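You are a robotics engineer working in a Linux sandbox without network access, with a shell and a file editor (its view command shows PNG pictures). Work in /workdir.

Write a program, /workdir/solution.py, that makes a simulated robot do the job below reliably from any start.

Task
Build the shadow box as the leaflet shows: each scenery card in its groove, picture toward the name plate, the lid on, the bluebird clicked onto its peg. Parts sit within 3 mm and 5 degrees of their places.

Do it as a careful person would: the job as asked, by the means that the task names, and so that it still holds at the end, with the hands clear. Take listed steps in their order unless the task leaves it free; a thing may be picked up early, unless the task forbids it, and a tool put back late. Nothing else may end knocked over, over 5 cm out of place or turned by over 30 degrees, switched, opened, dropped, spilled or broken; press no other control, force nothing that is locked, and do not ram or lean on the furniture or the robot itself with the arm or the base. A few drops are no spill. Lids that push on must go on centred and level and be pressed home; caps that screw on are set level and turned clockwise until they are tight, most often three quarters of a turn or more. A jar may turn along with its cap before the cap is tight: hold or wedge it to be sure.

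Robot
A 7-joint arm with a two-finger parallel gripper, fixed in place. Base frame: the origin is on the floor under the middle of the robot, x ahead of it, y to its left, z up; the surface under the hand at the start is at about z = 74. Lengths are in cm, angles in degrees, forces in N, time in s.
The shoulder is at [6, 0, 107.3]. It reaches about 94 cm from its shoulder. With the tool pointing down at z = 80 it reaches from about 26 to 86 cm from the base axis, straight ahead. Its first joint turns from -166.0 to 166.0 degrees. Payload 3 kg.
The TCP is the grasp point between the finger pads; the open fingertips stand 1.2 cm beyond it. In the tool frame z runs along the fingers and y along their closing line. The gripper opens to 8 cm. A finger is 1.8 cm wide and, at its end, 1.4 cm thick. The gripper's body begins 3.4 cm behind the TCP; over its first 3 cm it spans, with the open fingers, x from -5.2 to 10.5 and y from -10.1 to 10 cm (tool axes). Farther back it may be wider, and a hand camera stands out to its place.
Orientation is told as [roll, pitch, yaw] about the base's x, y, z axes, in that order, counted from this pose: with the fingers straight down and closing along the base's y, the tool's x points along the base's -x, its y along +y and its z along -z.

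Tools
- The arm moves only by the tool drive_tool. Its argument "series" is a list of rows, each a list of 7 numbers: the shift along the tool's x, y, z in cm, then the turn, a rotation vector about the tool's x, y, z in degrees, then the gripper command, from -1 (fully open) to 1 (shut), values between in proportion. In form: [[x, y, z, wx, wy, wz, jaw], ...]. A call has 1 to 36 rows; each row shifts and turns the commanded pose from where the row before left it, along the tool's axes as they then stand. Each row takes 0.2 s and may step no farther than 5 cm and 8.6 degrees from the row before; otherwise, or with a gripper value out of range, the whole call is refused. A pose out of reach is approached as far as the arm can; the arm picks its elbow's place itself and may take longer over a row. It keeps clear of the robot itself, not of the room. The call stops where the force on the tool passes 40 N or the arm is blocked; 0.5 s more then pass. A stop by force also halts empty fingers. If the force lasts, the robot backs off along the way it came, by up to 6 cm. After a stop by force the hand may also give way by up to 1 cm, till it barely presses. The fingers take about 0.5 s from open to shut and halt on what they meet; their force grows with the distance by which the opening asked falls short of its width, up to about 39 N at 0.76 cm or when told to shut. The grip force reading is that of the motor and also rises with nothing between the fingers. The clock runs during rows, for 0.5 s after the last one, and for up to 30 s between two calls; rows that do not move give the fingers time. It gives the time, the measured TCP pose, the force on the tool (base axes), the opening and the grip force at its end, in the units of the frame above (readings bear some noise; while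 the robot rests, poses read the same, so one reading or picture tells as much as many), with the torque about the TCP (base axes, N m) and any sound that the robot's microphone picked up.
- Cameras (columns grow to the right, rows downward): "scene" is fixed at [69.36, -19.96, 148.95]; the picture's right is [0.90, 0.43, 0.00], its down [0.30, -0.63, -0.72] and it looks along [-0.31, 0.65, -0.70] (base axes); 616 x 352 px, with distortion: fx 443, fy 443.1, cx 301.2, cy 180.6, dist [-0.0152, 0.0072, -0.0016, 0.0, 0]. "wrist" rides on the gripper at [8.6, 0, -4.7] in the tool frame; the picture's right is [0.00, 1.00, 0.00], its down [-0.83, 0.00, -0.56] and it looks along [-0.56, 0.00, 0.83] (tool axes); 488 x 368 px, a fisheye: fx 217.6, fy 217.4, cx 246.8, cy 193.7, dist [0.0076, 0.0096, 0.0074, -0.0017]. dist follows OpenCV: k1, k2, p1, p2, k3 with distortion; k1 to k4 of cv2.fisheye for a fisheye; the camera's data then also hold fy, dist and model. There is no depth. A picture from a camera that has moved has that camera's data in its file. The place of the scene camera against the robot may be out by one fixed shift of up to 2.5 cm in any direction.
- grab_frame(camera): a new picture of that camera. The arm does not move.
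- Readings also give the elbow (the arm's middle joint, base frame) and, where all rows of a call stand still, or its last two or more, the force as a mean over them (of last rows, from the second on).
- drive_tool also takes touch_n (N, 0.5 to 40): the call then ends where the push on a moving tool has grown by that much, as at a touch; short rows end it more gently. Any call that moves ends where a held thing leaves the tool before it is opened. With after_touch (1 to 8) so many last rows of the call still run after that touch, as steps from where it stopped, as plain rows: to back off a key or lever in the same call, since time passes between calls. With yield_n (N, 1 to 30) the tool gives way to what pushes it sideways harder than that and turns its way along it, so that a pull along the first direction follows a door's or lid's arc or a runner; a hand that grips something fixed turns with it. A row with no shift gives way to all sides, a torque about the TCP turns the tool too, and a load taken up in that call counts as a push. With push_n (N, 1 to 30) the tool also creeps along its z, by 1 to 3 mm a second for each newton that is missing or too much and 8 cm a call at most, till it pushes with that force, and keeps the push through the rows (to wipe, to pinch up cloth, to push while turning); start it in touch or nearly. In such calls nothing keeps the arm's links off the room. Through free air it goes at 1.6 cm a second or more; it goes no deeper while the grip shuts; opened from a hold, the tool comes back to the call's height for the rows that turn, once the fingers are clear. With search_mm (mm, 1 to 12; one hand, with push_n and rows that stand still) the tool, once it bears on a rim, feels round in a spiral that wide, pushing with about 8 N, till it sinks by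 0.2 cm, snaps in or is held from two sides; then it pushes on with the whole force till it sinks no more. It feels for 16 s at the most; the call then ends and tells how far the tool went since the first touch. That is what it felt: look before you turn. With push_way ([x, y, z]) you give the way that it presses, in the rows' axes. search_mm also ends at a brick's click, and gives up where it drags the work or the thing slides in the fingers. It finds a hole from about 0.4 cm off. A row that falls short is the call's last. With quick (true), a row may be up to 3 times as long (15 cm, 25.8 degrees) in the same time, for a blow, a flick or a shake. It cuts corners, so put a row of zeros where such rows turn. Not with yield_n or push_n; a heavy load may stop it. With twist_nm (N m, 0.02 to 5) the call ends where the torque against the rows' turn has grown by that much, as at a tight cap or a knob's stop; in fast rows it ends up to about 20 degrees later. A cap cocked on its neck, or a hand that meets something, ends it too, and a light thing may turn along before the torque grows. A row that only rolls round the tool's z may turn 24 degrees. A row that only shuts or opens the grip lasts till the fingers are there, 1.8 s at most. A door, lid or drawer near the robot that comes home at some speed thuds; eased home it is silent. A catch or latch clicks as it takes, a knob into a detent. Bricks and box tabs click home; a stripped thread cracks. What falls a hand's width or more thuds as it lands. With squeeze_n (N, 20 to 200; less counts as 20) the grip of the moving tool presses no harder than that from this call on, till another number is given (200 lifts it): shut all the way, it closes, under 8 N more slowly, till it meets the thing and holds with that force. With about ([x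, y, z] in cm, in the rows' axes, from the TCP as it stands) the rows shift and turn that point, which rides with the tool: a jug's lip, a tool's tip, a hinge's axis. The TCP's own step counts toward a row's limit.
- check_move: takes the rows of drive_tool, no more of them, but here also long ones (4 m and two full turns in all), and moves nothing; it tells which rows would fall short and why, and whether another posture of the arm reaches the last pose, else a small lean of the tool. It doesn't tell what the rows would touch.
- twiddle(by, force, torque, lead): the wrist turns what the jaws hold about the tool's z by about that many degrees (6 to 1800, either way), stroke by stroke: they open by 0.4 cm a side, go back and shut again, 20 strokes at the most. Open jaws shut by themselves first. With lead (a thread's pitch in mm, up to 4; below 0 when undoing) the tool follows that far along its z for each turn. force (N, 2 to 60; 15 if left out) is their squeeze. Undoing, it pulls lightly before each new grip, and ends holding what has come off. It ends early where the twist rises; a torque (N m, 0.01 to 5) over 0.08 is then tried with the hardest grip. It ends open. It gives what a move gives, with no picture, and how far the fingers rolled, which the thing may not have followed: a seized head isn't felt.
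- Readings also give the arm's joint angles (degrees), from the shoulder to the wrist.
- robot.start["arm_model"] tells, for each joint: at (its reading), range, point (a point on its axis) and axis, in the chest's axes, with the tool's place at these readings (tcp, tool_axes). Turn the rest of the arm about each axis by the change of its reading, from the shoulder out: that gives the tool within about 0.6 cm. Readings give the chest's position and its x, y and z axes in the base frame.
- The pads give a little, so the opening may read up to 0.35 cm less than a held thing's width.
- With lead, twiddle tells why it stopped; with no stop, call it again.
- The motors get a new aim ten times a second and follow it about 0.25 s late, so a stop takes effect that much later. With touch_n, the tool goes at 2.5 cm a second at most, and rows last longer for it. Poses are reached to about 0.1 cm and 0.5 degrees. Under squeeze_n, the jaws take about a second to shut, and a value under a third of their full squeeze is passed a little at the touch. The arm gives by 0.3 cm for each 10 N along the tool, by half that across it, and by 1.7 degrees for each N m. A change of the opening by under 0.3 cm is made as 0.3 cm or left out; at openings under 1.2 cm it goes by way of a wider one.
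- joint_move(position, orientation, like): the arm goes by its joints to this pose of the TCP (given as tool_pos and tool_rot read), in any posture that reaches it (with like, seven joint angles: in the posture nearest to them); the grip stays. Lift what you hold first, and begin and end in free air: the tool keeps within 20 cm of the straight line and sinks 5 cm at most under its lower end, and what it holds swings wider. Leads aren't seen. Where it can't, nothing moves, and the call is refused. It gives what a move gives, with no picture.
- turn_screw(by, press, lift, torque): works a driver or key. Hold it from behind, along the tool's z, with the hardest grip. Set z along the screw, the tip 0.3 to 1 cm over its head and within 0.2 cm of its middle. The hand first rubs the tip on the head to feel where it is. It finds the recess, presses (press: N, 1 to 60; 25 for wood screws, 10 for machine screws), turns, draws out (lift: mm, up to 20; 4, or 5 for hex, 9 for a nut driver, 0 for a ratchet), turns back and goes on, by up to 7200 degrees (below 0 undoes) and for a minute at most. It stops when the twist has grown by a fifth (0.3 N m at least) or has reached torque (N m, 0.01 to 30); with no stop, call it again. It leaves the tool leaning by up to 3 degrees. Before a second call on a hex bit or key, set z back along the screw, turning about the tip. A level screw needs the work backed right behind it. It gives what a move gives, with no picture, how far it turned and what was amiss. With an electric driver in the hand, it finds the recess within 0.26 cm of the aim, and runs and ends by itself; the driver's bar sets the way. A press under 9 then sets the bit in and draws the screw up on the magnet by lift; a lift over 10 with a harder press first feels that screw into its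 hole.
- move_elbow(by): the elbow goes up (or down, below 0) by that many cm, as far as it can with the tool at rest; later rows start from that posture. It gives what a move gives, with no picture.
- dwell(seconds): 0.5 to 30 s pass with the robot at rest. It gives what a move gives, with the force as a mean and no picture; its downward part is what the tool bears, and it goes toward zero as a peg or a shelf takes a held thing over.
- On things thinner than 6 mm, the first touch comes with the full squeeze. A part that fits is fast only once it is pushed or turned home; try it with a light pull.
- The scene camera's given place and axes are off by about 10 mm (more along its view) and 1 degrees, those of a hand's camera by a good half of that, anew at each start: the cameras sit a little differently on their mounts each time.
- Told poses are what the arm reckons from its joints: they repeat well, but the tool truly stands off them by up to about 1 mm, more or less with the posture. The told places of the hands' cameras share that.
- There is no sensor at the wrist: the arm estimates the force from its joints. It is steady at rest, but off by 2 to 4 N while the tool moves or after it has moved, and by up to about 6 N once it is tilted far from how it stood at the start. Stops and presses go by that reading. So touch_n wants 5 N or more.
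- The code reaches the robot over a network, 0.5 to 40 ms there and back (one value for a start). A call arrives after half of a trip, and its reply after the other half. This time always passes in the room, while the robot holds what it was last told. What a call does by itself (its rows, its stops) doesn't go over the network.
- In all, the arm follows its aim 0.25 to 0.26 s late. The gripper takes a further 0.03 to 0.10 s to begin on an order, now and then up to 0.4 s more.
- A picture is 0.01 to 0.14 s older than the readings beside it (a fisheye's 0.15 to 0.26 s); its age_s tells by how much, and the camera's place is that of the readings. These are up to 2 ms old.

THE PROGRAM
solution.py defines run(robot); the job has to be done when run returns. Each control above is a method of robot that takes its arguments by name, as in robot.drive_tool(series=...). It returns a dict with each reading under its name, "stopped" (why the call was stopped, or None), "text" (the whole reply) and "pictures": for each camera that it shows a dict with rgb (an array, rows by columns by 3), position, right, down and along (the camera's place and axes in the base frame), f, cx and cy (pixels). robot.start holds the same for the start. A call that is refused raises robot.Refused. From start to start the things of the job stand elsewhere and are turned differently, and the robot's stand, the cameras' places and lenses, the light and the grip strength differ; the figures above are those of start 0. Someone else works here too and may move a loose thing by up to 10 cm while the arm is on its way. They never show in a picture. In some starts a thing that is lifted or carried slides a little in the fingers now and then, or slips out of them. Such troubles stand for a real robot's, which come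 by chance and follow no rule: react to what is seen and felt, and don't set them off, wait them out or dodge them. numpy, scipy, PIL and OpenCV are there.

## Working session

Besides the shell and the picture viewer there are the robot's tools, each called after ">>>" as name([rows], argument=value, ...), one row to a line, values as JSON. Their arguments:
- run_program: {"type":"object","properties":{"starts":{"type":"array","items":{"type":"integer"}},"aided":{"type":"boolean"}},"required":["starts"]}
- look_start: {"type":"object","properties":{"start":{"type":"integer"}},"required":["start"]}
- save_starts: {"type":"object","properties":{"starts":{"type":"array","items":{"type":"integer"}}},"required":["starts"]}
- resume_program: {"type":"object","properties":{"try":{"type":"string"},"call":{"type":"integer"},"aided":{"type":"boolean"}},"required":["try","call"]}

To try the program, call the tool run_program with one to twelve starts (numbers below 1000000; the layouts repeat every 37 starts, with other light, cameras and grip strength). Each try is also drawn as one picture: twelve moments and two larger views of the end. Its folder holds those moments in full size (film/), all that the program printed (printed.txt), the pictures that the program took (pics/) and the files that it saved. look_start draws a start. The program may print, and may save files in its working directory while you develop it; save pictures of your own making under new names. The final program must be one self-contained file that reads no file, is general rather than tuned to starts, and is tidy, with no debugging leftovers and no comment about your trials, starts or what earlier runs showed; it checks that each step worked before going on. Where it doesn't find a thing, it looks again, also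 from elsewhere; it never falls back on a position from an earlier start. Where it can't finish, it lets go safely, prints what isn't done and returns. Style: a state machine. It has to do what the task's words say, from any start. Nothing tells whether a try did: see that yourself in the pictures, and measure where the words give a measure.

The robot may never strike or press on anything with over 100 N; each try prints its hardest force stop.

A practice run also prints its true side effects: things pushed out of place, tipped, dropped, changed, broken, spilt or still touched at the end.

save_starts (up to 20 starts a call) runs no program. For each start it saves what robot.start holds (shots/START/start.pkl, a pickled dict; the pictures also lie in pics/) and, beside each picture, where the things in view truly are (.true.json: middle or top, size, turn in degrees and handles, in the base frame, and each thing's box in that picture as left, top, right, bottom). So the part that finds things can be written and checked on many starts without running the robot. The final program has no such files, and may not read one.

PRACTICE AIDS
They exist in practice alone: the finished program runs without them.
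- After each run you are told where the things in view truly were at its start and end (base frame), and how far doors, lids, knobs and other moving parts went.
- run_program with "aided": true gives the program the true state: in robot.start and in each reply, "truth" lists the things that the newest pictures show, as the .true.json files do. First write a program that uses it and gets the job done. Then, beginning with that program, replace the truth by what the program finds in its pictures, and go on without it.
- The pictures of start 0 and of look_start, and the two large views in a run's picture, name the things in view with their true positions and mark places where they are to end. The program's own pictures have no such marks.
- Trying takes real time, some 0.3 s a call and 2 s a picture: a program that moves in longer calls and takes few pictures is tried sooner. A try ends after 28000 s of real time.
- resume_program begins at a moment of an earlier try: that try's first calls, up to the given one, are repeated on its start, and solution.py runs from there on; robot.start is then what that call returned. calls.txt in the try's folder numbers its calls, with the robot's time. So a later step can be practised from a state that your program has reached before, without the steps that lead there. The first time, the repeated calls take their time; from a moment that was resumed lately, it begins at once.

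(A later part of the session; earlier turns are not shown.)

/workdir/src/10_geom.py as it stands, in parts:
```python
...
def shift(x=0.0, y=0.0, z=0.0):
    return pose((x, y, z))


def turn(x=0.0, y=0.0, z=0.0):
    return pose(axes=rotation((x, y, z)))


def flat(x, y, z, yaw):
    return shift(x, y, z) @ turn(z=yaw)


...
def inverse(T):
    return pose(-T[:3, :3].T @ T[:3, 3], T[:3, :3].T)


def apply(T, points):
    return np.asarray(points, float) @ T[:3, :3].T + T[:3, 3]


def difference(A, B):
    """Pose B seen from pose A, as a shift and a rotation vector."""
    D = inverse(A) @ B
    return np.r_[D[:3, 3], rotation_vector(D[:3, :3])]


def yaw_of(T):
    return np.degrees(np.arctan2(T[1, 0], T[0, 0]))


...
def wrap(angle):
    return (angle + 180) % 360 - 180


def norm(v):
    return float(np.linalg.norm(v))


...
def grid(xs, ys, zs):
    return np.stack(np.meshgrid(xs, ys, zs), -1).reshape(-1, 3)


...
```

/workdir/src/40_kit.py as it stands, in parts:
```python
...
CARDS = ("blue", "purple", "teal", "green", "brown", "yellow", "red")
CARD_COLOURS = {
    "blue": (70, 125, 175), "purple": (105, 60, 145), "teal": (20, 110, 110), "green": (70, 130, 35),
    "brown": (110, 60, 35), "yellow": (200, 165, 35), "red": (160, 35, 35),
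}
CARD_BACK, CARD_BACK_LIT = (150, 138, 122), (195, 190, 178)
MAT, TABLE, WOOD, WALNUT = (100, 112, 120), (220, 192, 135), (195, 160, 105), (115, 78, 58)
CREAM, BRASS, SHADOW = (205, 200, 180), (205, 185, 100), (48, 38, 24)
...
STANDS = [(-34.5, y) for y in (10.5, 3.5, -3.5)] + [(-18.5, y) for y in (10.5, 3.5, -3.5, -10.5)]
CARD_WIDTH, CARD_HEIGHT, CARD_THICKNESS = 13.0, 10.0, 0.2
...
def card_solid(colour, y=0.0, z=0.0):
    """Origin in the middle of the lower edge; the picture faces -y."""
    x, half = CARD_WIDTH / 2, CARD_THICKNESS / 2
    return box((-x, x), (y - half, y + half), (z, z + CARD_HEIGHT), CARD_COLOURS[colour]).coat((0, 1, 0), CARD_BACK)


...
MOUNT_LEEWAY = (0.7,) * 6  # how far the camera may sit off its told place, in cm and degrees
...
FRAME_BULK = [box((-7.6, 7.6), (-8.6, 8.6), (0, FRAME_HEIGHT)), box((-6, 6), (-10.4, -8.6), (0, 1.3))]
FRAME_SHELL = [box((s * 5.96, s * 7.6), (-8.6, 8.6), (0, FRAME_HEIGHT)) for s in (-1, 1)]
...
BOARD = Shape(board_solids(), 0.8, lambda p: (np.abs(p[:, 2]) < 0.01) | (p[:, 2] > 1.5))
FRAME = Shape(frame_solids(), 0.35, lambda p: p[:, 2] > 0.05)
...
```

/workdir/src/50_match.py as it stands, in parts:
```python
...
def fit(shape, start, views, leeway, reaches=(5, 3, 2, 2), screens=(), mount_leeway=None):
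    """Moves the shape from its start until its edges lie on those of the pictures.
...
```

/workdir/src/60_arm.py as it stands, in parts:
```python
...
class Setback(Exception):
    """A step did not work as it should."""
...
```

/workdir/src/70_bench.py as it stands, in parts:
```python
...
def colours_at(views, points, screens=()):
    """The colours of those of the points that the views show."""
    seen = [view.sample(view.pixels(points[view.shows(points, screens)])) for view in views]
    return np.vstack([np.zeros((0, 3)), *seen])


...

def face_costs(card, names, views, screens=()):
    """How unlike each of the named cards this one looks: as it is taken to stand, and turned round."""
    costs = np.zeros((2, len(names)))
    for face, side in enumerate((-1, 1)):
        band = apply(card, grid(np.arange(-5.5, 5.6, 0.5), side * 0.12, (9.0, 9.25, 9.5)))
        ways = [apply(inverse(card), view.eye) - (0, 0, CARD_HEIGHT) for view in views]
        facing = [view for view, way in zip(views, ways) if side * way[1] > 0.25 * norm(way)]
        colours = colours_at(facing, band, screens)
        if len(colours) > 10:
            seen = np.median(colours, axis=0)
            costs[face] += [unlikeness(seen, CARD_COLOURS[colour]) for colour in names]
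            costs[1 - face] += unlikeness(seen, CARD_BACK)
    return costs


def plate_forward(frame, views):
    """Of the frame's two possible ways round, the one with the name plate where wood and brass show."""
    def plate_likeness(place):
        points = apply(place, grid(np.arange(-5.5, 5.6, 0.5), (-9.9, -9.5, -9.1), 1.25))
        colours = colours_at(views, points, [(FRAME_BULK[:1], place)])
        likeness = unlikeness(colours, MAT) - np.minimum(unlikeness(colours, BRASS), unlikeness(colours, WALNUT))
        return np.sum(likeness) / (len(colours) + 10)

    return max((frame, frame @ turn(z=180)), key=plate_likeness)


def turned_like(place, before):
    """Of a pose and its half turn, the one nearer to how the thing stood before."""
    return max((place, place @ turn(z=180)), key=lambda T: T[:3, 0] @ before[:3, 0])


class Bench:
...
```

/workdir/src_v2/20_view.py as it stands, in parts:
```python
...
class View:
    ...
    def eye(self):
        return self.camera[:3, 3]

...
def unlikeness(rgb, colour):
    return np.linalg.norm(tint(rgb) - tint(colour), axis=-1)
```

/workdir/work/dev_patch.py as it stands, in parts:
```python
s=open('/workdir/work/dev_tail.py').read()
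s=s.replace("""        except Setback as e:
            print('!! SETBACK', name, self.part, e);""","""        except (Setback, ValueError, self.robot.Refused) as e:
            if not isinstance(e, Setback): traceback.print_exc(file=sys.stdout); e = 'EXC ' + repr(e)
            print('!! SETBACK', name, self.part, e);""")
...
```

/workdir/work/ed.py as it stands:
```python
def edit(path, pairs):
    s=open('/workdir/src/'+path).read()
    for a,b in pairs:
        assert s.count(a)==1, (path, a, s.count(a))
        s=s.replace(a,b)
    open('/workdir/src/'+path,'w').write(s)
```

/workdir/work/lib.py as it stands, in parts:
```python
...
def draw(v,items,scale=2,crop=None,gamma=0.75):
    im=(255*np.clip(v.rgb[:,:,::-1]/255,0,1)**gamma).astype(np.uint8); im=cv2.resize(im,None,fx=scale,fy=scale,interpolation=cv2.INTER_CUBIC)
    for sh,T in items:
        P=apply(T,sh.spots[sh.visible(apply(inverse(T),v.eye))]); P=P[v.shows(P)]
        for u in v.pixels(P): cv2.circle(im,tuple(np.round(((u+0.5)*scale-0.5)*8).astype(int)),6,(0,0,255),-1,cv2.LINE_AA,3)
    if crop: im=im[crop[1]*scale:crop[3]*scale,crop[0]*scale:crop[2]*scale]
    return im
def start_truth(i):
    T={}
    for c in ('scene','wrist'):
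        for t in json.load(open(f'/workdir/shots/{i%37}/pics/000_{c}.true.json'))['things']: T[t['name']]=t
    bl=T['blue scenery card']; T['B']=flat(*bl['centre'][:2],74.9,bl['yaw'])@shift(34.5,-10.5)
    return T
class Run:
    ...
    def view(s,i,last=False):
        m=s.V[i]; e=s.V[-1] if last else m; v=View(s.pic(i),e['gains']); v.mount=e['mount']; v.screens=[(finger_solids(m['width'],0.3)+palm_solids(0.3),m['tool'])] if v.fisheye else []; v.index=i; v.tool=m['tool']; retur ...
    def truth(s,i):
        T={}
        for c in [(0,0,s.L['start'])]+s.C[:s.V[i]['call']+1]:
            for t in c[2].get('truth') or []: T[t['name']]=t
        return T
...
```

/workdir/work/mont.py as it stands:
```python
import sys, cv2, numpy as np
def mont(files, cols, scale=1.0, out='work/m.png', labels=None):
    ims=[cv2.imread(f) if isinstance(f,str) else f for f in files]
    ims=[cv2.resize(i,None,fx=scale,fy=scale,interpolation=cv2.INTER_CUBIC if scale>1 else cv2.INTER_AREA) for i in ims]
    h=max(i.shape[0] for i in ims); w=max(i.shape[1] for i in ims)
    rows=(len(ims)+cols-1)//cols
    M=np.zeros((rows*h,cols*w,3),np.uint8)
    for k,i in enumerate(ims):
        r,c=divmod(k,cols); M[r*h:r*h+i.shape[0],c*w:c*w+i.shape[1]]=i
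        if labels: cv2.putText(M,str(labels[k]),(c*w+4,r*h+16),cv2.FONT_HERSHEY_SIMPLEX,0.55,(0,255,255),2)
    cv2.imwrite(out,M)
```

View /workdir/work/a.png

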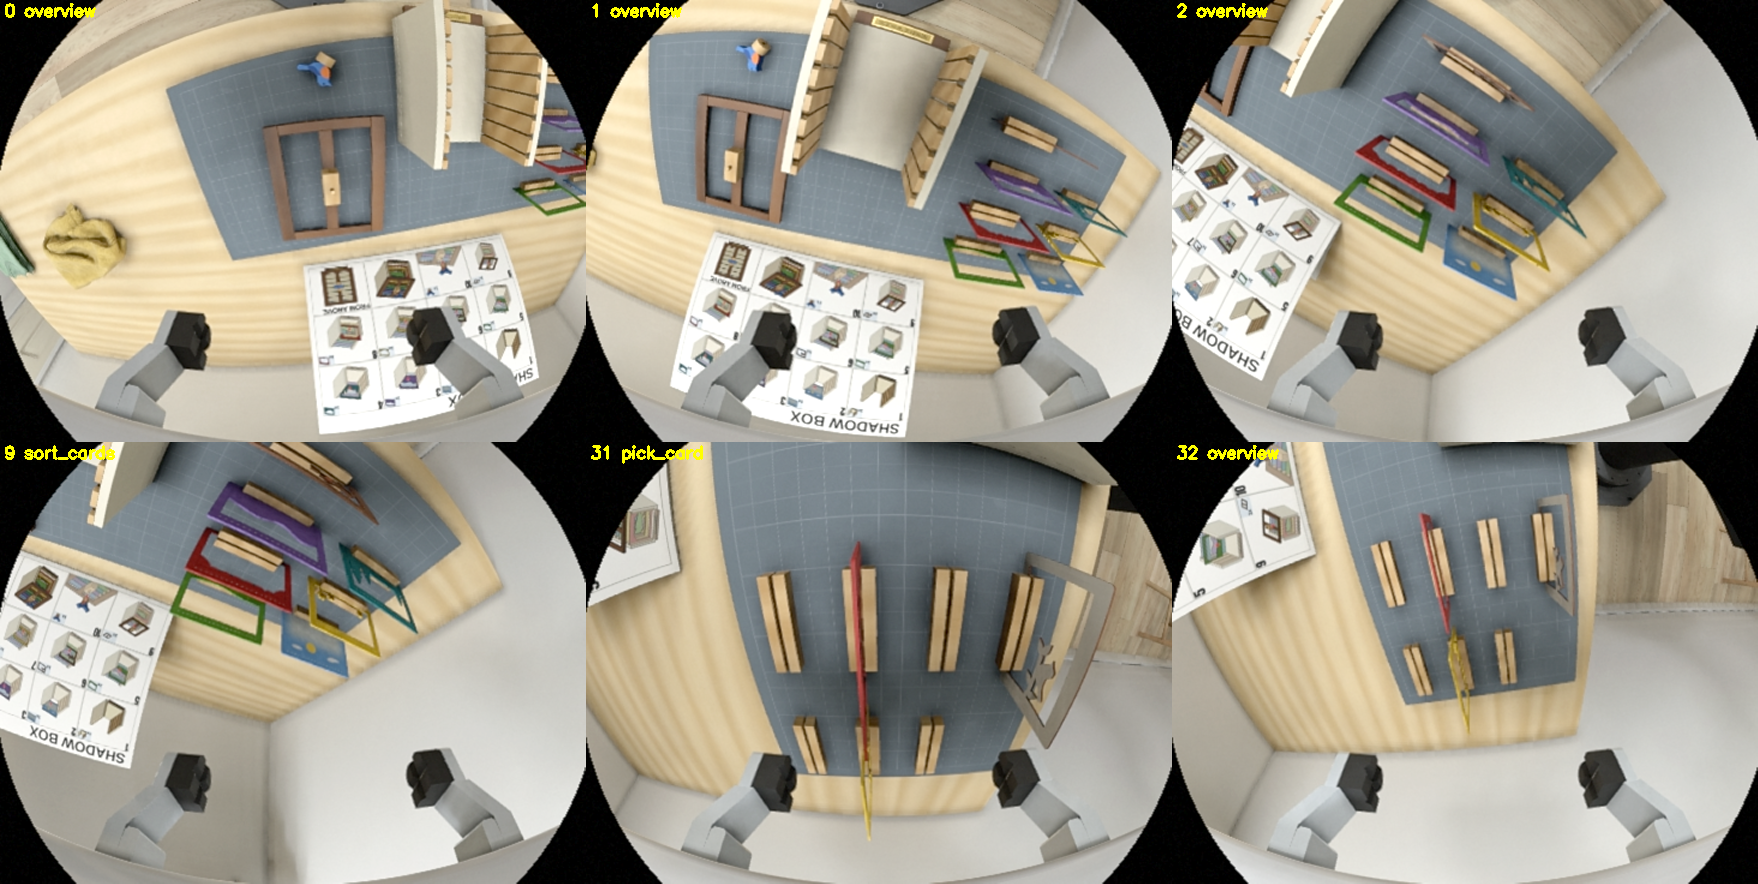

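```bash
cd /workdir/work; sed -n 1,36p ../runs/031_start16/trace.txt | grep -v "check_move\|^#" | cut -c1-190; cat > t44.py <<'E'
from lib import *
r=Run('031_start16'); T=r.truth(9); B=start_truth(16)['B']; print('true board',B[:3,3],yaw_of(B))
v=r.view(9); board=r.V[9]['board']; print(difference(np.eye(4),v.mount))
cards=[board@shift(x,y) for x,y in STANDS]; screens=[([card_solid('blue')],c) for c in cards]
for c in cards: print(face_costs(c,CARDS,[v],screens)[0])
mont([draw(r.view(i,True),[(BOARD,board)],2) for i in (0,2)],2,0.9,'a.png',['0','2'])
E
python3 t44.py
```

```text
== [0] survey blue @0
  fit BOARD v[0, 1, 2] find_board<survey at [32.77 51.26 74.9 ] yaw 137.91 lean 0.00 moved [-0.36 -0.   -0.   -0.    0.   -0.09] score 0.35 n 1559
  fit BOARD v[0, 1, 2] find_board<survey at [32.8  51.25 74.9 ] yaw -42.12 lean 0.00 moved [ 0.39  0.02  0.    0.    0.   -0.12] score 0.75 n 1728
  fit BOARD v[0, 1, 2] find_board<survey at [33.44 51.27 74.9 ] yaw -42.38 lean 0.01 moved [ 0.46  0.44  0.   -0.    0.   -0.27] score 0.81 n 1723
  fit FRAME v[0, 1, 2] fit_frame<search_frame<survey at [30.22 42.44 74.91] yaw 133.28 lean 0.19 moved [ 0.   -0.   -0.01 -0.02 -0.01 -0.  ] score 0.79 n 3309
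  fit FRAME v[0, 1, 2] fit_frame<search_frame<survey at [30.22 42.44 74.91] yaw 133.28 lean 0.19 moved [ 0.   -0.   -0.01 -0.02 -0.01 -0.  ] score 0.79 n 3309
  fit FRAME v[0, 1, 2] fit_frame<search_frame<survey at [30.23 42.44 74.91] yaw 133.28 lean 0.19 moved [ 0.   -0.   -0.01 -0.02 -0.01 -0.  ] score 0.79 n 3309
  fit FRAME v[0, 1, 2] fit_frame<search_frame<survey at [31.97 44.08 74.91] yaw 133.28 lean 0.15 moved [ 0.   -0.   -0.   -0.01 -0.01 -0.  ] score 0.59 n 3530
  fit FRAME v[0, 1, 2] fit_frame<search_frame<survey at [54.62 49.9  74.92] yaw 47.07 lean 2.78 moved [ 0.01  0.2  -0.09  1.27  0.87  0.42] score 0.26 n 3180
  fit FRAME v[0, 1, 2] fit_frame<search_frame<survey at [56.42 48.09 74.9 ] yaw 48.03 lean 1.46 moved [ 0.22  0.14 -0.16  0.75 -0.16 -0.23] score 0.26 n 3021
  fit FRAME v[3] fit_frame<calibrate<survey at [30.22 42.43 74.93] yaw -46.61 lean 0.22 moved [-0.    0.   -0.    0.02 -0.01 -0.  ] score 0.81 n 1678
  fit FRAME v[3] calibrate<survey at [30.22 42.43 74.93] yaw -46.61 lean 0.22 moved [ 0. -0. -0.  0.  0. -0.] score 0.81 n 1678
  fit FRAME v[4] fit_frame<calibrate<survey at [30.24 42.53 74.98] yaw -46.65 lean 0.19 moved [-0.01  0.   -0.01  0.01  0.05 -0.  ] score 0.81 n 1718
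  fit FRAME v[3, 4] calibrate<survey at [30.34 42.44 74.94] yaw -46.68 lean 0.24 moved [ 0.07  0.1   0.01  0.04  0.02 -0.07] score 0.81 n 3397
  fit FRAME v[5] fit_frame<calibrate<survey at [30.16 42.39 74.91] yaw -46.82 lean 0.26 moved [ 0.02  0.   -0.01 -0.02 -0.06 -0.02] score 0.91 n 1500
  fit FRAME v[3, 4, 5] calibrate<survey at [30.28 42.54 74.76] yaw -47.76 lean 0.20 moved [-0.11  0.02 -0.18 -0.04  0.22 -1.08] score 0.83 n 4905
  fit FRAME v[6] fit_frame<calibrate<survey at [30.33 42.59 74.78] yaw -47.71 lean 0.33 moved [-0.    0.   -0.    0.01  0.02  0.01] score 0.87 n 1469
  fit FRAME v[3, 4, 5, 6] calibrate<survey at [30.28 42.59 74.77] yaw -47.65 lean 0.17 moved [-0.04  0.03  0.01 -0.12  0.06  0.1 ] score 0.84 n 6373
  fit FRAME v[7] fit_frame<calibrate<survey at [30.27 42.53 74.74] yaw -47.54 lean 0.40 moved [ 0.    0.01 -0.    0.04 -0.02 -0.  ] score 0.84 n 1704
  fit FRAME v[3, 4, 5, 6, 7] calibrate<survey at [30.27 42.57 74.78] yaw -47.46 lean 0.22 moved [ 0.01 -0.02  0.01  0.07  0.02  0.19] score 0.83 n 8076
  fit FRAME v[8] fit_frame<calibrate<survey at [30.32 42.53 74.75] yaw -47.50 lean 0.12 moved [-0.   -0.   -0.01 -0.    0.   -0.  ] score 0.90 n 1431
  fit FRAME v[3, 4, 5, 6, 7, 8] calibrate<survey at [30.28 42.56 74.76] yaw -47.42 lean 0.15 moved [ 0.01  0.   -0.01 -0.02 -0.07  0.05] score 0.84 n 9498
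  fit BOARD v[0, 1, 2] fitted<track_board<survey at [33.51 51.4  74.81] yaw -42.93 lean 0.12 moved [-0.04  0.14 -0.09 -0.01  0.12 -0.54] score 0.44 n 1641
  fit BOARD v[0, 1, 2] fitted<track_board<survey at [33.52 51.39 74.79] yaw -42.92 lean 0.18 moved [ 0.02 -0.   -0.02 -0.01  0.06  0.01] score 0.43 n 1640
  fit BOARD v[0, 1, 2] fitted<track_board<survey at [33.51 51.4  74.81] yaw -42.93 lean 0.12 moved [-0.28 -0.42 -0.09 -0.01  0.12  2.07] score 0.44 n 1641
  fit LID v[0, 1, 2] search_lid<survey at [52.8  38.83 74.67] yaw 132.13 lean 0.12 moved [-0.06 -0.24 -0.14  0.09  0.08  1.05] score 0.76 n 1196
true board [33.61 51.51 74.9 ] -42.0
[-0.38  0.23  0.4  -0.13 -0.4   0.81]
[0.15 1.03 0.98 1.38 1.16 1.69 1.72]
[1.96 2.3  2.16 0.86 1.12 0.23 1.85]
[0.52 1.54 0.53 1.12 1.41 1.66 2.12]
[1.51 2.16 1.49 0.2  1.21 0.67 2.08]
[1.46 1.   2.2  1.71 0.44 1.37 0.46]
[0.87 0.34 1.73 1.87 1.01 1.89 1.14]
[0. 0. 0. 0. 0. 0. 0.]
```

View /workdir/work/a.png

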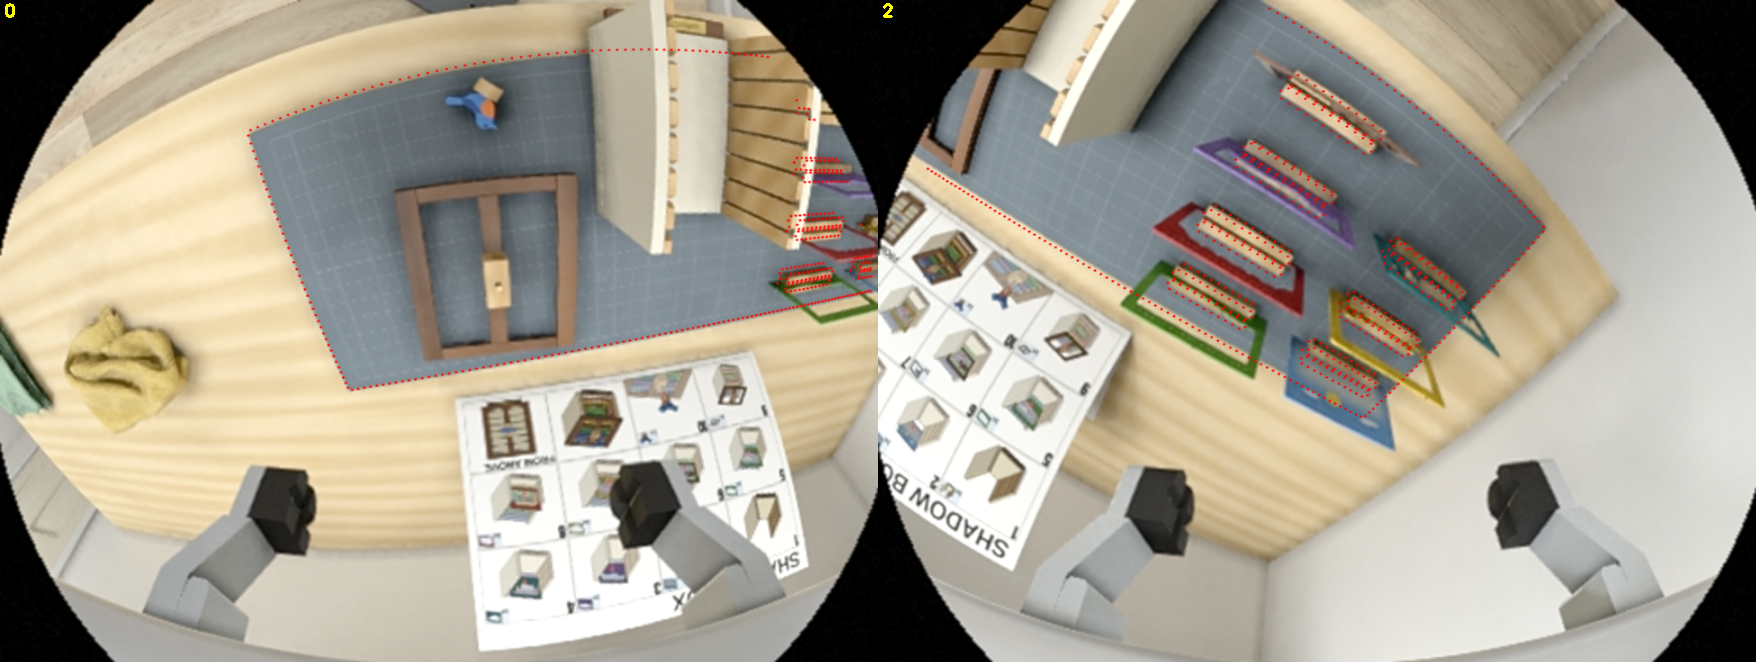

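```bash
cd /workdir/work; cat > t45.py <<'E'
from lib import *
import os
def true_board(r):
    T={}
    for c in [(0,0,r.L['start'])]+r.C[:14]:
        for t in c[2].get('truth') or []: T.setdefault(t['name'],t)
    P=np.array([(-34.5,10.5),(-34.5,3.5),(-34.5,-3.5),(-18.5,10.5),(-18.5,-3.5)]); Q=np.array([T[c+' scenery card']['centre'][:2] for c in ('blue','yellow','teal','green','purple')])
    p,q=(P-P.mean(0))@[1,1j],(Q-Q.mean(0))@[1,1j]; a=np.degrees(np.angle(np.sum(q*p.conj())))
    return flat(*Q.mean(0),74.9,a)@shift(*-P.mean(0)),T
if __name__=='__main__':
  for d in sorted(glob.glob('/workdir/runs/0[23][14]_start*')):
    name=os.path.basename(d)
    if name[:3] not in ('024','031'): continue
    r=Run(name); B,T=true_board(r); F=[f for f in r.F if f['name']=='BOARD']
    a=[f for f in F if 'find_board' in f['where']][-1]; b=[f for f in F if 'track_board<survey' in f['where']][-1]
    print(name,'own',difference(B,a['pose'])[[0,1,2,5]],round(a['score'],2),'calibrated',difference(B,b['pose'])[[0,1,2,5]],round(b['score'],2))
E
python3 t45.py
```

```text
024_start0 own [ 0.13 -0.01 -0.02 -0.19] 0.77 calibrated [-0.   -0.08 -0.06 -0.01] 0.84
024_start1 own [-0.26 -0.04  0.    0.29] 0.76 calibrated [-0.07  0.07  0.01  0.11] 0.81
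024_start12 own [ 0.09  0.12 -0.02  0.05] 0.83 calibrated [ 0.15  0.09  0.06 -0.08] 0.82
024_start13 own [ 0.35  0.05  0.01 -0.46] 0.66 calibrated [-0.01 -0.01 -0.03 -0.09] 0.71
024_start4 own [-0.02  0.02  0.01  0.02] 0.77 calibrated [-0.04 -0.02 -0.04  0.03] 0.85
024_start6 own [ 0.5  -0.15 -0.02 -0.69] 0.78 calibrated [ 0.05 -0.2  -0.09 -0.2 ] 0.82
031_start0 own [ 0.15  0.   -0.02 -0.26] 0.77 calibrated [-0.01 -0.07 -0.07 -0.05] 0.84
031_start1 own [-0.25 -0.09  0.    0.29] 0.77 calibrated [-0.02  0.05  0.01  0.05] 0.8
031_start10 own [ 0.22 -0.06 -0.02 -0.2 ] 0.76 calibrated [-0.02 -0.09 -0.13  0.06] 0.83
031_start11 own [ 0.04  0.09 -0.03 -0.06] 0.77 calibrated [-0.05  0.02  0.01  0.02] 0.83
031_start16 own [0.11 0.02 0.   0.08] 0.81 calibrated [ 0.07  0.16 -0.09 -0.46] 0.44
031_start17 own [-0.01  0.02 -0.02 -0.01] 0.74 calibrated [ 0.07  0.    0.01 -0.09] 0.78
031_start23 own [ 0.29 -0.03  0.03 -0.29] 0.72 calibrated [ 0.01 -0.01  0.   -0.01] 0.78
031_start29 own [-0.4   0.06 -0.01  0.28] 0.76 calibrated [-0.05  0.06 -0.01  0.01] 0.81
031_start30 own [-0.02 -0.03 -0.02 -0.09] 0.72 calibrated [-0.06 -0.08 -0.07 -0.03] 0.78
031_start5 own [-0.03  0.08 -0.01 -0.  ] 0.67 calibrated [ 0.03  0.09 -0.13  0.05] 0.73
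031_start6 own [ 0.33 -0.09 -0.02 -0.51] 0.79 calibrated [ 0.05 -0.19 -0.11 -0.2 ] 0.82
031_start9 own [-0.32 -0.01 -0.02  0.26] 0.73 calibrated [-0.06 -0.05 -0.08  0.04] 0.79
```

```bash
cd /workdir/work; cat > t46.py <<'E'
from t45 import *
r=Run('031_start16'); B,T=true_board(r); print(yaw_of(B))
for i in (0,3,4,5,6,7,8,12):
    t=[t for t in r.C[r.V[i]['call']][2]['truth'] if 'frame' in t['name']]; p=r.pic(i); print(i,[(x['centre'],x['yaw'],x['tilt']) for x in t],p.get('age_s'))
fr=r.V[9]['frame']
for m in (r.V[3]['mount'],r.V[9]['mount']):
  print(difference(np.eye(4),m))
  for i in range(9):
    v=r.view(i); v.mount=m; s=fit(FRAME,fr,[v],(1,1,1,2,2,4),(6,4,3,2,2)); print(' ',i,difference(fr,s.pose),round(s.score,2),s.count, r.C[r.V[i]['call']-1][2].get('joint angles'))
E
python3 t46.py
```

```text
-42.46911277352832
0 [([29.5, 41.9, 80.7], -47.0, 0)] 0.214
3 [([29.5, 41.9, 80.7], -47.0, 0)] 0.208
4 [([29.5, 41.9, 80.7], -47.0, 0)] 0.206
5 [([29.5, 41.9, 80.7], -47.0, 0)] 0.234
6 [([29.5, 41.9, 80.7], -47.0, 0)] 0.216
7 [([29.5, 41.9, 80.7], -47.0, 0)] 0.237
8 [([29.5, 41.9, 80.7], -47.0, 0)] 0.22
12 [([29.5, 41.9, 80.7], -47.0, 0)] 0.234
[-0.39  0.23  0.2  -0.09 -0.2   0.14]
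  0 [-0.03 -0.12  0.08  0.16  0.06  0.73] 0.93 1162 [32.5, -0.7, 3.2, 121.3, 0.1, 59.5, 0.0]
  1 [ 0.05 -0.12  0.13  0.22  0.    0.69] 0.78 1837 [44.5, -0.4, 16.9, 120.9, 0.1, 59.3, -0.1]
  2 [ 0.08 -0.1   0.1   0.14 -0.1   0.75] 0.89 271 [59.2, 20.5, 27.4, 95.3, -10.1, 66.9, 6.2]
  3 [ 0.06 -0.13  0.17  0.18 -0.13  0.81] 0.81 1678 [42.1, -4.3, 18.1, 135.3, 1.9, 48.4, -1.4]
  4 [-0.   -0.05  0.21  0.19  0.    0.76] 0.81 1718 [35.5, 0.2, 11.8, 131.7, 23.7, 55.3, 17.2]
  5 [-0.08 -0.21  0.11 -0.22 -0.12  0.65] 0.91 1500 [46.1, -0.2, 26.4, 131.9, -23.5, 55.1, 72.0]
  6 [ 0.18 -0.05  0.15  0.28 -0.18  0.6 ] 0.87 1469 [63.2, -19.4, -3.0, 160.8, -2.4, 18.6, -42.9]
  7 [0.   0.06 0.17 0.14 0.2  0.79] 0.84 1704 [69.5, -0.4, 3.9, 132.5, -24.4, 55.0, -106.4]
  8 [0.11 0.18 0.1  0.41 0.18 0.53] 0.9 1431 [57.7, -0.7, -9.8, 132.9, 24.3, 54.6, -163.0]
[-0.38  0.23  0.4  -0.13 -0.4   0.81]
  0 [-0.13  0.28 -0.01  0.23  0.26  0.06] 0.93 1162 [32.5, -0.7, 3.2, 121.3, 0.1, 59.5, 0.0]
  1 [-0.1  -0.03 -0.03  0.19  0.22  0.02] 0.78 1837 [44.5, -0.4, 16.9, 120.9, 0.1, 59.3, -0.1]
  2 [-0.08 -0.33 -0.15  0.03  0.08  0.09] 0.89 271 [59.2, 20.5, 27.4, 95.3, -10.1, 66.9, 6.2]
  3 [-0.01 -0.01  0.01  0.15  0.09  0.14] 0.81 1678 [42.1, -4.3, 18.1, 135.3, 1.9, 48.4, -1.4]
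  4 [-0.01  0.04  0.03  0.11  0.1   0.07] 0.81 1718 [35.5, 0.2, 11.8, 131.7, 23.7, 55.3, 17.2]
  5 [ 0.   -0.04 -0.01  0.12  0.11  0.08] 0.91 1500 [46.1, -0.2, 26.4, 131.9, -23.5, 55.1, 72.0]
  6 [0.01 0.03 0.03 0.05 0.16 0.03] 0.87 1469 [63.2, -19.4, -3.0, 160.8, -2.4, 18.6, -42.9]
  7 [ 0.01 -0.02 -0.01  0.23  0.1   0.1 ] 0.84 1704 [69.5, -0.4, 3.9, 132.5, -24.4, 55.0, -106.4]
  8 [ 0.03  0.01 -0.02  0.06 -0.06 -0.03] 0.9 1431 [57.7, -0.7, -9.8, 132.9, 24.3, 54.6, -163.0]
```

```bash
cd /workdir/work; cat > t47.py <<'E'
from t45 import *
for d in sorted(glob.glob('/workdir/runs/031_start*')):
    name=os.path.basename(d); r=Run(name); B,T=true_board(r)
    j=[f for f in r.F if f['where'].startswith('calibrate')][-1]; b=[f for f in r.F if 'track_board<survey' in f['where']][-1]
    vs=[r.view(i,True) for i in b['views']+j['views']]
    for v in vs: v.mount=j['mount']
    s=fit(FRAME,j['pose'],vs,(1,1,0.5,0.3,0.3,3),(10,6,4,2,2),(),MOUNT_LEEWAY)
    bb=fit(BOARD,b['pose'],vs[:3],(2,2,0.1,0.1,0.1,3),(14,10,7,5,3,2,2),[(FRAME_BULK,s.pose)])
    print(name,'old',difference(B,b['pose'])[[0,1,2,5]],round(b['score'],2),'new',difference(B,bb.pose)[[0,1,2,5]],round(bb.score,2),'frame',round(j['score'],2),round(s.score,2),'dmount',difference(j['mount'],vs[0].mount))
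E
python3 t47.py
```

```text
031_start0 old [-0.01 -0.07 -0.07 -0.05] 0.84 new [ 0.03 -0.06 -0.07 -0.07] 0.83 frame 0.86 0.86 dmount [ 0.04 -0.01  0.   -0.03 -0.09 -0.03]
031_start1 old [-0.02  0.05  0.01  0.05] 0.8 new [-0.01  0.04  0.02  0.07] 0.81 frame 0.84 0.86 dmount [ 0.01  0.02 -0.01  0.03 -0.01 -0.04]
031_start10 old [-0.02 -0.09 -0.13  0.06] 0.83 new [ 0.02 -0.07 -0.13  0.02] 0.83 frame 0.84 0.84 dmount [ 0.05 -0.02 -0.   -0.07 -0.13  0.03]
031_start11 old [-0.05  0.02  0.01  0.02] 0.83 new [ 0.02  0.03  0.01 -0.01] 0.83 frame 0.89 0.89 dmount [ 0.07 -0.01  0.01 -0.01 -0.17 -0.05]
031_start16 old [ 0.07  0.16 -0.09 -0.46] 0.44 new [ 0.06  0.14 -0.12  0.12] 0.86 frame 0.84 0.83 dmount [-0.07  0.01 -0.    0.    0.33 -0.6 ]
031_start17 old [ 0.07  0.    0.01 -0.09] 0.78 new [ 0.09  0.01  0.01 -0.09] 0.79 frame 0.76 0.75 dmount [ 0.02 -0.01  0.   -0.02 -0.04 -0.04]
031_start23 old [ 0.01 -0.01  0.   -0.01] 0.78 new [ 0.03 -0.03 -0.01 -0.06] 0.78 frame 0.82 0.82 dmount [ 0.02  0.03  0.01  0.08 -0.07  0.07]
031_start29 old [-0.05  0.06 -0.01  0.01] 0.81 new [ 0.02  0.05 -0.02 -0.01] 0.81 frame 0.86 0.87 dmount [ 0.08  0.02 -0.    0.04 -0.18 -0.07]
031_start30 old [-0.06 -0.08 -0.07 -0.03] 0.78 new [-0.04 -0.08 -0.07 -0.04] 0.77 frame 0.81 0.82 dmount [ 0.02 -0.    0.   -0.   -0.05  0.01]
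031_start5 old [ 0.03  0.09 -0.13  0.05] 0.73 new [ 0.13  0.08 -0.12 -0.03] 0.74 frame 0.76 0.76 dmount [ 0.08  0.02 -0.01  0.05 -0.21  0.05]
031_start6 old [ 0.05 -0.19 -0.11 -0.2 ] 0.82 new [ 0.14 -0.18 -0.12 -0.26] 0.82 frame 0.88 0.89 dmount [ 0.09 -0.01  0.01 -0.03 -0.21 -0.01]
031_start9 old [-0.06 -0.05 -0.08  0.04] 0.79 new [-0.03 -0.05 -0.08  0.02] 0.79 frame 0.81 0.81 dmount [ 0.03  0.01  0.    0.02 -0.06  0.  ]
```

```bash
cd /workdir/work; grep "^==\|!!\|fit_frame<track\|calibrate<survey at" ../runs/031_start5/trace.txt | cut -c1-130 | awk 'NR<=34'; cat > t48.py <<'E'
from t45 import *
r=Run('031_start5'); last={}
for i in range(len(r.V)):
    for t in r.C[r.V[i]['call']][2].get('truth') or []:
        k=t['name']
        if k not in last or norm(np.subtract(last[k]['centre'],t['centre']))>1 or abs(wrap(last[k]['yaw']-t['yaw']))>5:
            if i>0 and i<62 and ('frame' in k or 'blue s' in k) or i==0 and 'frame' in k: print(i,k,t['centre'],t['yaw'],t['tilt'])
            last[k]=t
print([(i,round(yaw_of(m['frame']))) for i,m in enumerate(r.V) if m['frame'] is not None][:40:3])
E
python3 t48.py
```

```text
== [0] survey blue @0
  fit FRAME v[3] fit_frame<calibrate<survey at [41.84 37.42 74.99] yaw -42.30 lean 0.04 moved [-0.01 -0.01  0.   -0.04  0.04  0.02
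  fit FRAME v[3] calibrate<survey at [41.84 37.42 74.99] yaw -42.30 lean 0.04 moved [ 0.  0. -0. -0.  0.  0.] score 0.74 n 1943
  fit FRAME v[4] fit_frame<calibrate<survey at [41.92 37.37 74.97] yaw -42.21 lean 0.12 moved [-0.01 -0.01 -0.   -0.05  0.04  0.01
  fit FRAME v[3, 4] calibrate<survey at [41.83 37.3  74.95] yaw -42.18 lean 0.05 moved [ 0.07 -0.09 -0.03  0.07  0.06  0.12] score
  fit FRAME v[5] fit_frame<calibrate<survey at [41.82 37.35 74.82] yaw -42.21 lean 0.15 moved [ 0.02 -0.   -0.01 -0.05 -0.06 -0.01
  fit FRAME v[3, 4, 5] calibrate<survey at [41.88 37.38 74.76] yaw -42.34 lean 0.13 moved [-0.02  0.09 -0.2  -0.01  0.09 -0.16] sc
  fit FRAME v[6] fit_frame<calibrate<survey at [41.89 37.43 74.81] yaw -42.35 lean 0.39 moved [-0.02  0.01 -0.01  0.05  0.09  0.01
  fit FRAME v[3, 4, 5, 6] calibrate<survey at [41.85 37.42 74.76] yaw -42.27 lean 0.30 moved [-0.04  0.01  0.01 -0.06  0.16  0.07]
  fit FRAME v[7] fit_frame<calibrate<survey at [41.96 37.27 74.8 ] yaw -42.30 lean 0.08 moved [ 0.01 -0.   -0.    0.   -0.03 -0.01
  fit FRAME v[3, 4, 5, 6, 7] calibrate<survey at [41.9  37.36 74.83] yaw -42.23 lean 0.11 moved [ 0.08 -0.01  0.07  0.03 -0.18  0.
  fit FRAME v[8] fit_frame<calibrate<survey at [41.92 37.3  74.82] yaw -42.28 lean 0.05 moved [-0.    0.    0.    0.02  0.02 -0.02
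  fit FRAME v[3, 4, 5, 6, 7, 8] calibrate<survey at [41.9  37.35 74.82] yaw -42.22 lean 0.10 moved [ 0.01 -0.01 -0.02 -0.01 -0.01 
== [1] pick_card blue @20
== [2] slot_card blue @30
== [3] regrip_card blue @30
!! SETBACK regrip_card blue stopped in row 11: the held thing left the tool; the commanded pose is now the measured one
== [4] recover blue @32
== [5] find_card blue @41
!! SETBACK find_card blue the card is not in sight
== [6] recover blue @65
== [7] find_card blue @74
== [8] lift_card blue @83
== [9] pinch_card blue @83
== [10] pick_card purple @83
== [11] slot_card purple @93
  fit FRAME v[32] fit_frame<track_frame<slot_card at [41.94 37.33 74.84] yaw -42.19 lean 0.00 moved [-0.    0.   -0.   -0.    0.  
  fit FRAME v[33] fit_frame<track_frame<slot_card at [41.91 37.31 74.85] yaw -42.22 lean 0.00 moved [-0.    0.   -0.   -0.   -0.  
== [12] check_card purple @101
== [13] pick_card teal @103
== [14] slot_card teal @113
  fit FRAME v[37] fit_frame<track_frame<slot_card at [41.92 37.32 74.83] yaw -42.15 lean 0.01 moved [-0.    0.   -0.   -0.   -0.  
  fit FRAME v[38] fit_frame<track_frame<slot_card at [41.92 37.34 74.85] yaw -42.19 lean 0.00 moved [-0.   -0.    0.   -0.    0.  
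== [15] check_card teal @121
0 shadow box frame [42.5, 38.0, 80.7] 138.0 0
12 blue scenery card [37.1, 61.8, 79.8] -46.0 12
[(3, -42), (6, -42), (9, -42), (12, -42), (15, -42), (18, -42), (21, -42), (24, -42), (27, -42), (30, -42), (33, -42), (36, -42), (39, -42), (42, -42)]
```

```bash
cd /workdir/work; cat > t49.py <<'E'
from t45 import *
r=Run('031_start5'); fr=r.V[9]['frame']; vs=[r.view(i,True) for i in range(9)]
for place in (fr,fr@turn(z=180)):
    points = apply(place, grid(np.arange(-5.5, 5.6, 0.5), (-9.9, -9.5, -9.1), 1.25))
    c=colours_at(vs[3:], points, [(FRAME_BULK[:1], place)]); print(len(c),np.median(c,0),np.mean(unlikeness(c, MAT) - np.minimum(unlikeness(c, BRASS), unlikeness(c, WALNUT))))
mont([draw(vs[i],[],1) for i in (1,3,4,6)]+[draw(r.view(i,True),[],1) for i in (13,29)],3,1.2,'a.png',list('1346ab'))
E
python3 t49.py
```

```text
165 [137.88 120.89  87.33] 0.18368636
27 [262.64 248.04 190.08] 0.073389925
```

View /workdir/work/a.png

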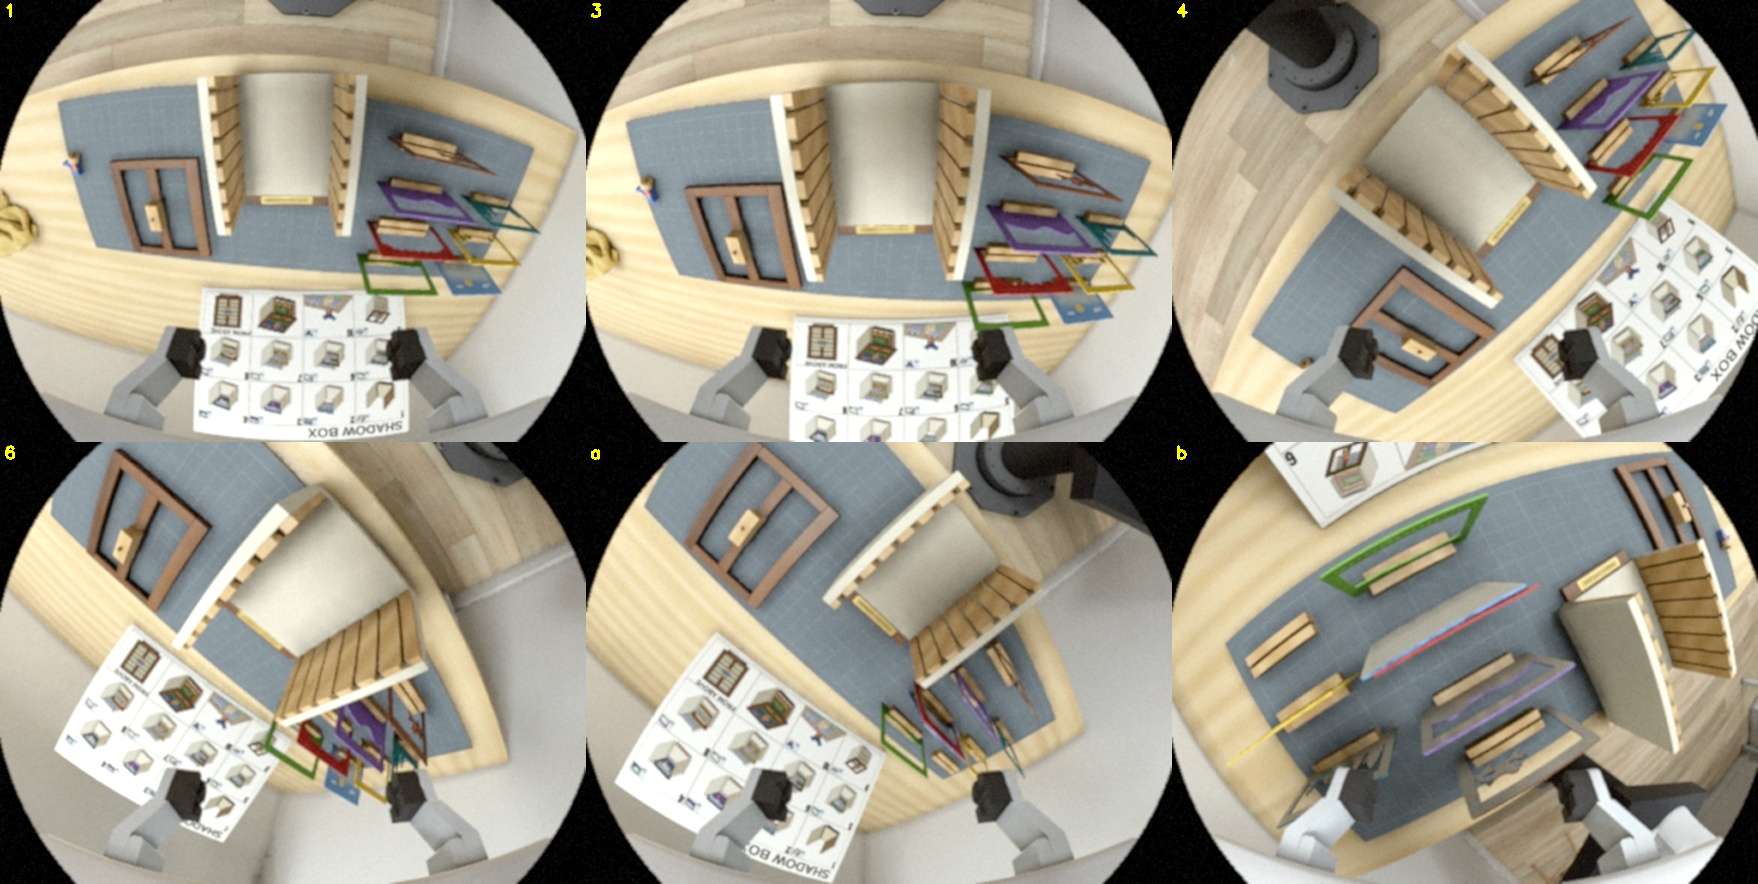

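```bash
cd /workdir/work; cat > e4.py <<'E'
from ed import edit
s=open('/workdir/src/70_bench.py').read()
a=s.index('def face_costs'); b=s.index('def turned_like')
new='''def face_costs(card, names, views, screens=()):
    """How unlike each of the named cards this upright one looks: as it is taken to stand, and turned round."""
    references = np.array([*(CARD_COLOURS[colour] for colour in names), CARD_BACK])
    faces = []
    for side in (-1, 1):
        band = grid(np.arange(-6, 6.1, 0.5), side * 0.12, (9.0, 9.3, 9.6))
        ways = [apply(inverse(card), view.eye) - (0, 0, CARD_HEIGHT) for view in views]
        facing = [view for view, way in zip(views, ways) if side * way[1] > 0.25 * norm(way)]
        samples = (colours_at(facing, apply(card @ turn(x=lean), band), screens) for lean in (-4, -2, 0, 2, 4))
        costs = [np.minimum(unlikeness(colours[:, None], references), 0.7).mean(0)
                 for colours in samples if len(colours) > 10]
        faces.append(np.min(costs, axis=0) if costs else np.zeros(len(references)))
    return np.array([faces[0][:-1] + faces[1][-1], faces[1][:-1] + faces[0][-1]])


def plate_forward(frame, views):
    """Of the frame's two possible ways round, the one where the name plate's brass shows between its dark ends."""
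    def contrast(place):
        strips = [colours_at(views, apply(place, grid(np.linspace(*xs, 6), (-9.8, -9.5, -9.2), 1.25)),
                             [(FRAME_SHELL, place)]) for xs in ((-3, 3), (-5.7, -4.3), (4.3, 5.7))]
        if min(map(len, strips)) < 10:
            return 0.0
        middle, *ends = (np.median(colours[:, :2]) for colours in strips)
        return np.log(middle / max(ends))

    if abs(contrast(frame) - contrast(frame @ turn(z=180))) < 0.2:
        raise Setback("the name plate is not in sight")
    return max((frame, frame @ turn(z=180)), key=contrast)


'''
open('/workdir/src/70_bench.py','w').write(s[:a]+new+s[b:])
E
python3 e4.py; cat > t50.py <<'E'
from t45 import *
def contrast(place,views):
    strips = [colours_at(views, apply(place, grid(np.linspace(*xs, 6), (-9.8, -9.5, -9.2), 1.25)), [(FRAME_SHELL, place)]) for xs in ((-3, 3), (-5.7, -4.3), (4.3, 5.7))]
    if min(map(len, strips)) < 10: return 0.0
    middle, *ends = (np.median(colours[:, :2]) for colours in strips)
    return np.log(middle / max(ends))
ORDER=['blue','yellow','teal','green','red','purple','brown']
for d in sorted(glob.glob('/workdir/runs/0[23][14]_start*')):
    name=os.path.basename(d)
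    if name[:3] not in ('024','031'): continue
    r=Run(name); j=[f for f in r.F if f['where'].startswith('calibrate')][-1]; b=[f for f in r.F if 'track_board<survey' in f['where']][-1]
    fr=j['pose']; o=[r.view(i,True) for i in b['views']]; c=[r.view(i,True) for i in j['views']]
    k=[i for i,m in enumerate(r.V) if m['where'].startswith('sort_cards')][0]; board=r.V[k]['board']
    cards=[board@shift(x,y) for x,y in STANDS]; screens=[([card_solid('blue')],x) for x in cards]
    M=np.array([face_costs(x,ORDER,[r.view(k,True)],screens).min(0) for x in cards])
    print(name,np.round([contrast(fr@turn(z=a),v) for v in (o,c) for a in (0,180)],2),'own',np.diag(M),'margin',np.array([np.delete(M[i],i).min()-M[i,i] for i in range(7)]))
E
python3 t50.py
```

```text
024_start0 [0. 0. 0. 0.] own [0.14 0.25 0.16 0.23 0.23 0.27 0.26] margin [0.44 0.1  0.   0.24 0.   0.   0.01]
024_start1 [0. 0. 0. 0.] own [0.14 0.24 0.18 0.22 0.28 0.33 0.27] margin [0.44 0.15 0.   0.23 0.01 0.   0.  ]
024_start12 [0. 0. 0. 0.] own [0.17 0.27 0.21 0.22 0.27 0.3  0.19] margin [0.42 0.   0.   0.32 0.   0.   0.02]
024_start13 [0. 0. 0. 0.] own [0.19 0.25 0.15 0.33 0.19 0.29 0.26] margin [0.36 0.12 0.   0.1  0.   0.   0.  ]
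024_start4 [0. 0. 0. 0.] own [0.14 0.31 0.22 0.26 0.3  0.33 0.26] margin [0.45 0.06 0.   0.19 0.08 0.   0.02]
024_start6 [0. 0. 0. 0.] own [0.16 0.27 0.16 0.22 0.23 0.31 0.23] margin [0.43 0.17 0.   0.3  0.   0.   0.05]
031_start0 [0. 0. 0. 0.] own [0.14 0.26 0.16 0.24 0.24 0.28 0.24] margin [0.44 0.09 0.   0.25 0.   0.   0.02]
031_start1 [0. 0. 0. 0.] own [0.13 0.23 0.19 0.2  0.25 0.31 0.23] margin [0.46 0.13 0.   0.27 0.   0.   0.04]
031_start10 [0. 0. 0. 0.] own [0.16 0.24 0.14 0.24 0.21 0.31 0.22] margin [0.41 0.19 0.   0.24 0.   0.   0.05]
031_start11 [0. 0. 0. 0.] own [0.14 0.25 0.17 0.21 0.27 0.31 0.23] margin [0.45 0.12 0.   0.33 0.01 0.   0.04]
031_start16 [0. 0. 0. 0.] own [0.16 0.18 0.24 0.22 0.28 0.33 0.  ] margin [0.45 0.05 0.   0.37 0.16 0.04 0.  ]
031_start17 [0. 0. 0. 0.] own [0.17 0.25 0.15 0.32 0.23 0.28 0.24] margin [0.38 0.13 0.   0.13 0.   0.   0.  ]
031_start23 [0. 0. 0. 0.] own [0.16 0.19 0.15 0.3  0.2  0.3  0.27] margin [0.41 0.18 0.   0.14 0.   0.   0.  ]
031_start29 [0. 0. 0. 0.] own [0.16 0.24 0.15 0.22 0.27 0.3  0.27] margin [0.44 0.13 0.   0.29 0.   0.   0.05]
031_start30 [0. 0. 0. 0.] own [0.16 0.22 0.14 0.27 0.22 0.3  0.29] margin [0.42 0.17 0.   0.19 0.   0.   0.01]
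031_start5 [0. 0. 0. 0.] own [0.18 0.28 0.14 0.35 0.17 0.3  0.22] margin [0.38 0.16 0.   0.03 0.   0.   0.04]
031_start6 [0. 0. 0. 0.] own [0.16 0.26 0.16 0.22 0.22 0.31 0.23] margin [0.42 0.2  0.   0.29 0.   0.   0.05]
031_start9 [0. 0. 0. 0.] own [0.16 0.17 0.22 0.24 0.2  0.31 0.  ] margin [0.39 0.14 0.   0.18 0.33 0.   0.  ]
```

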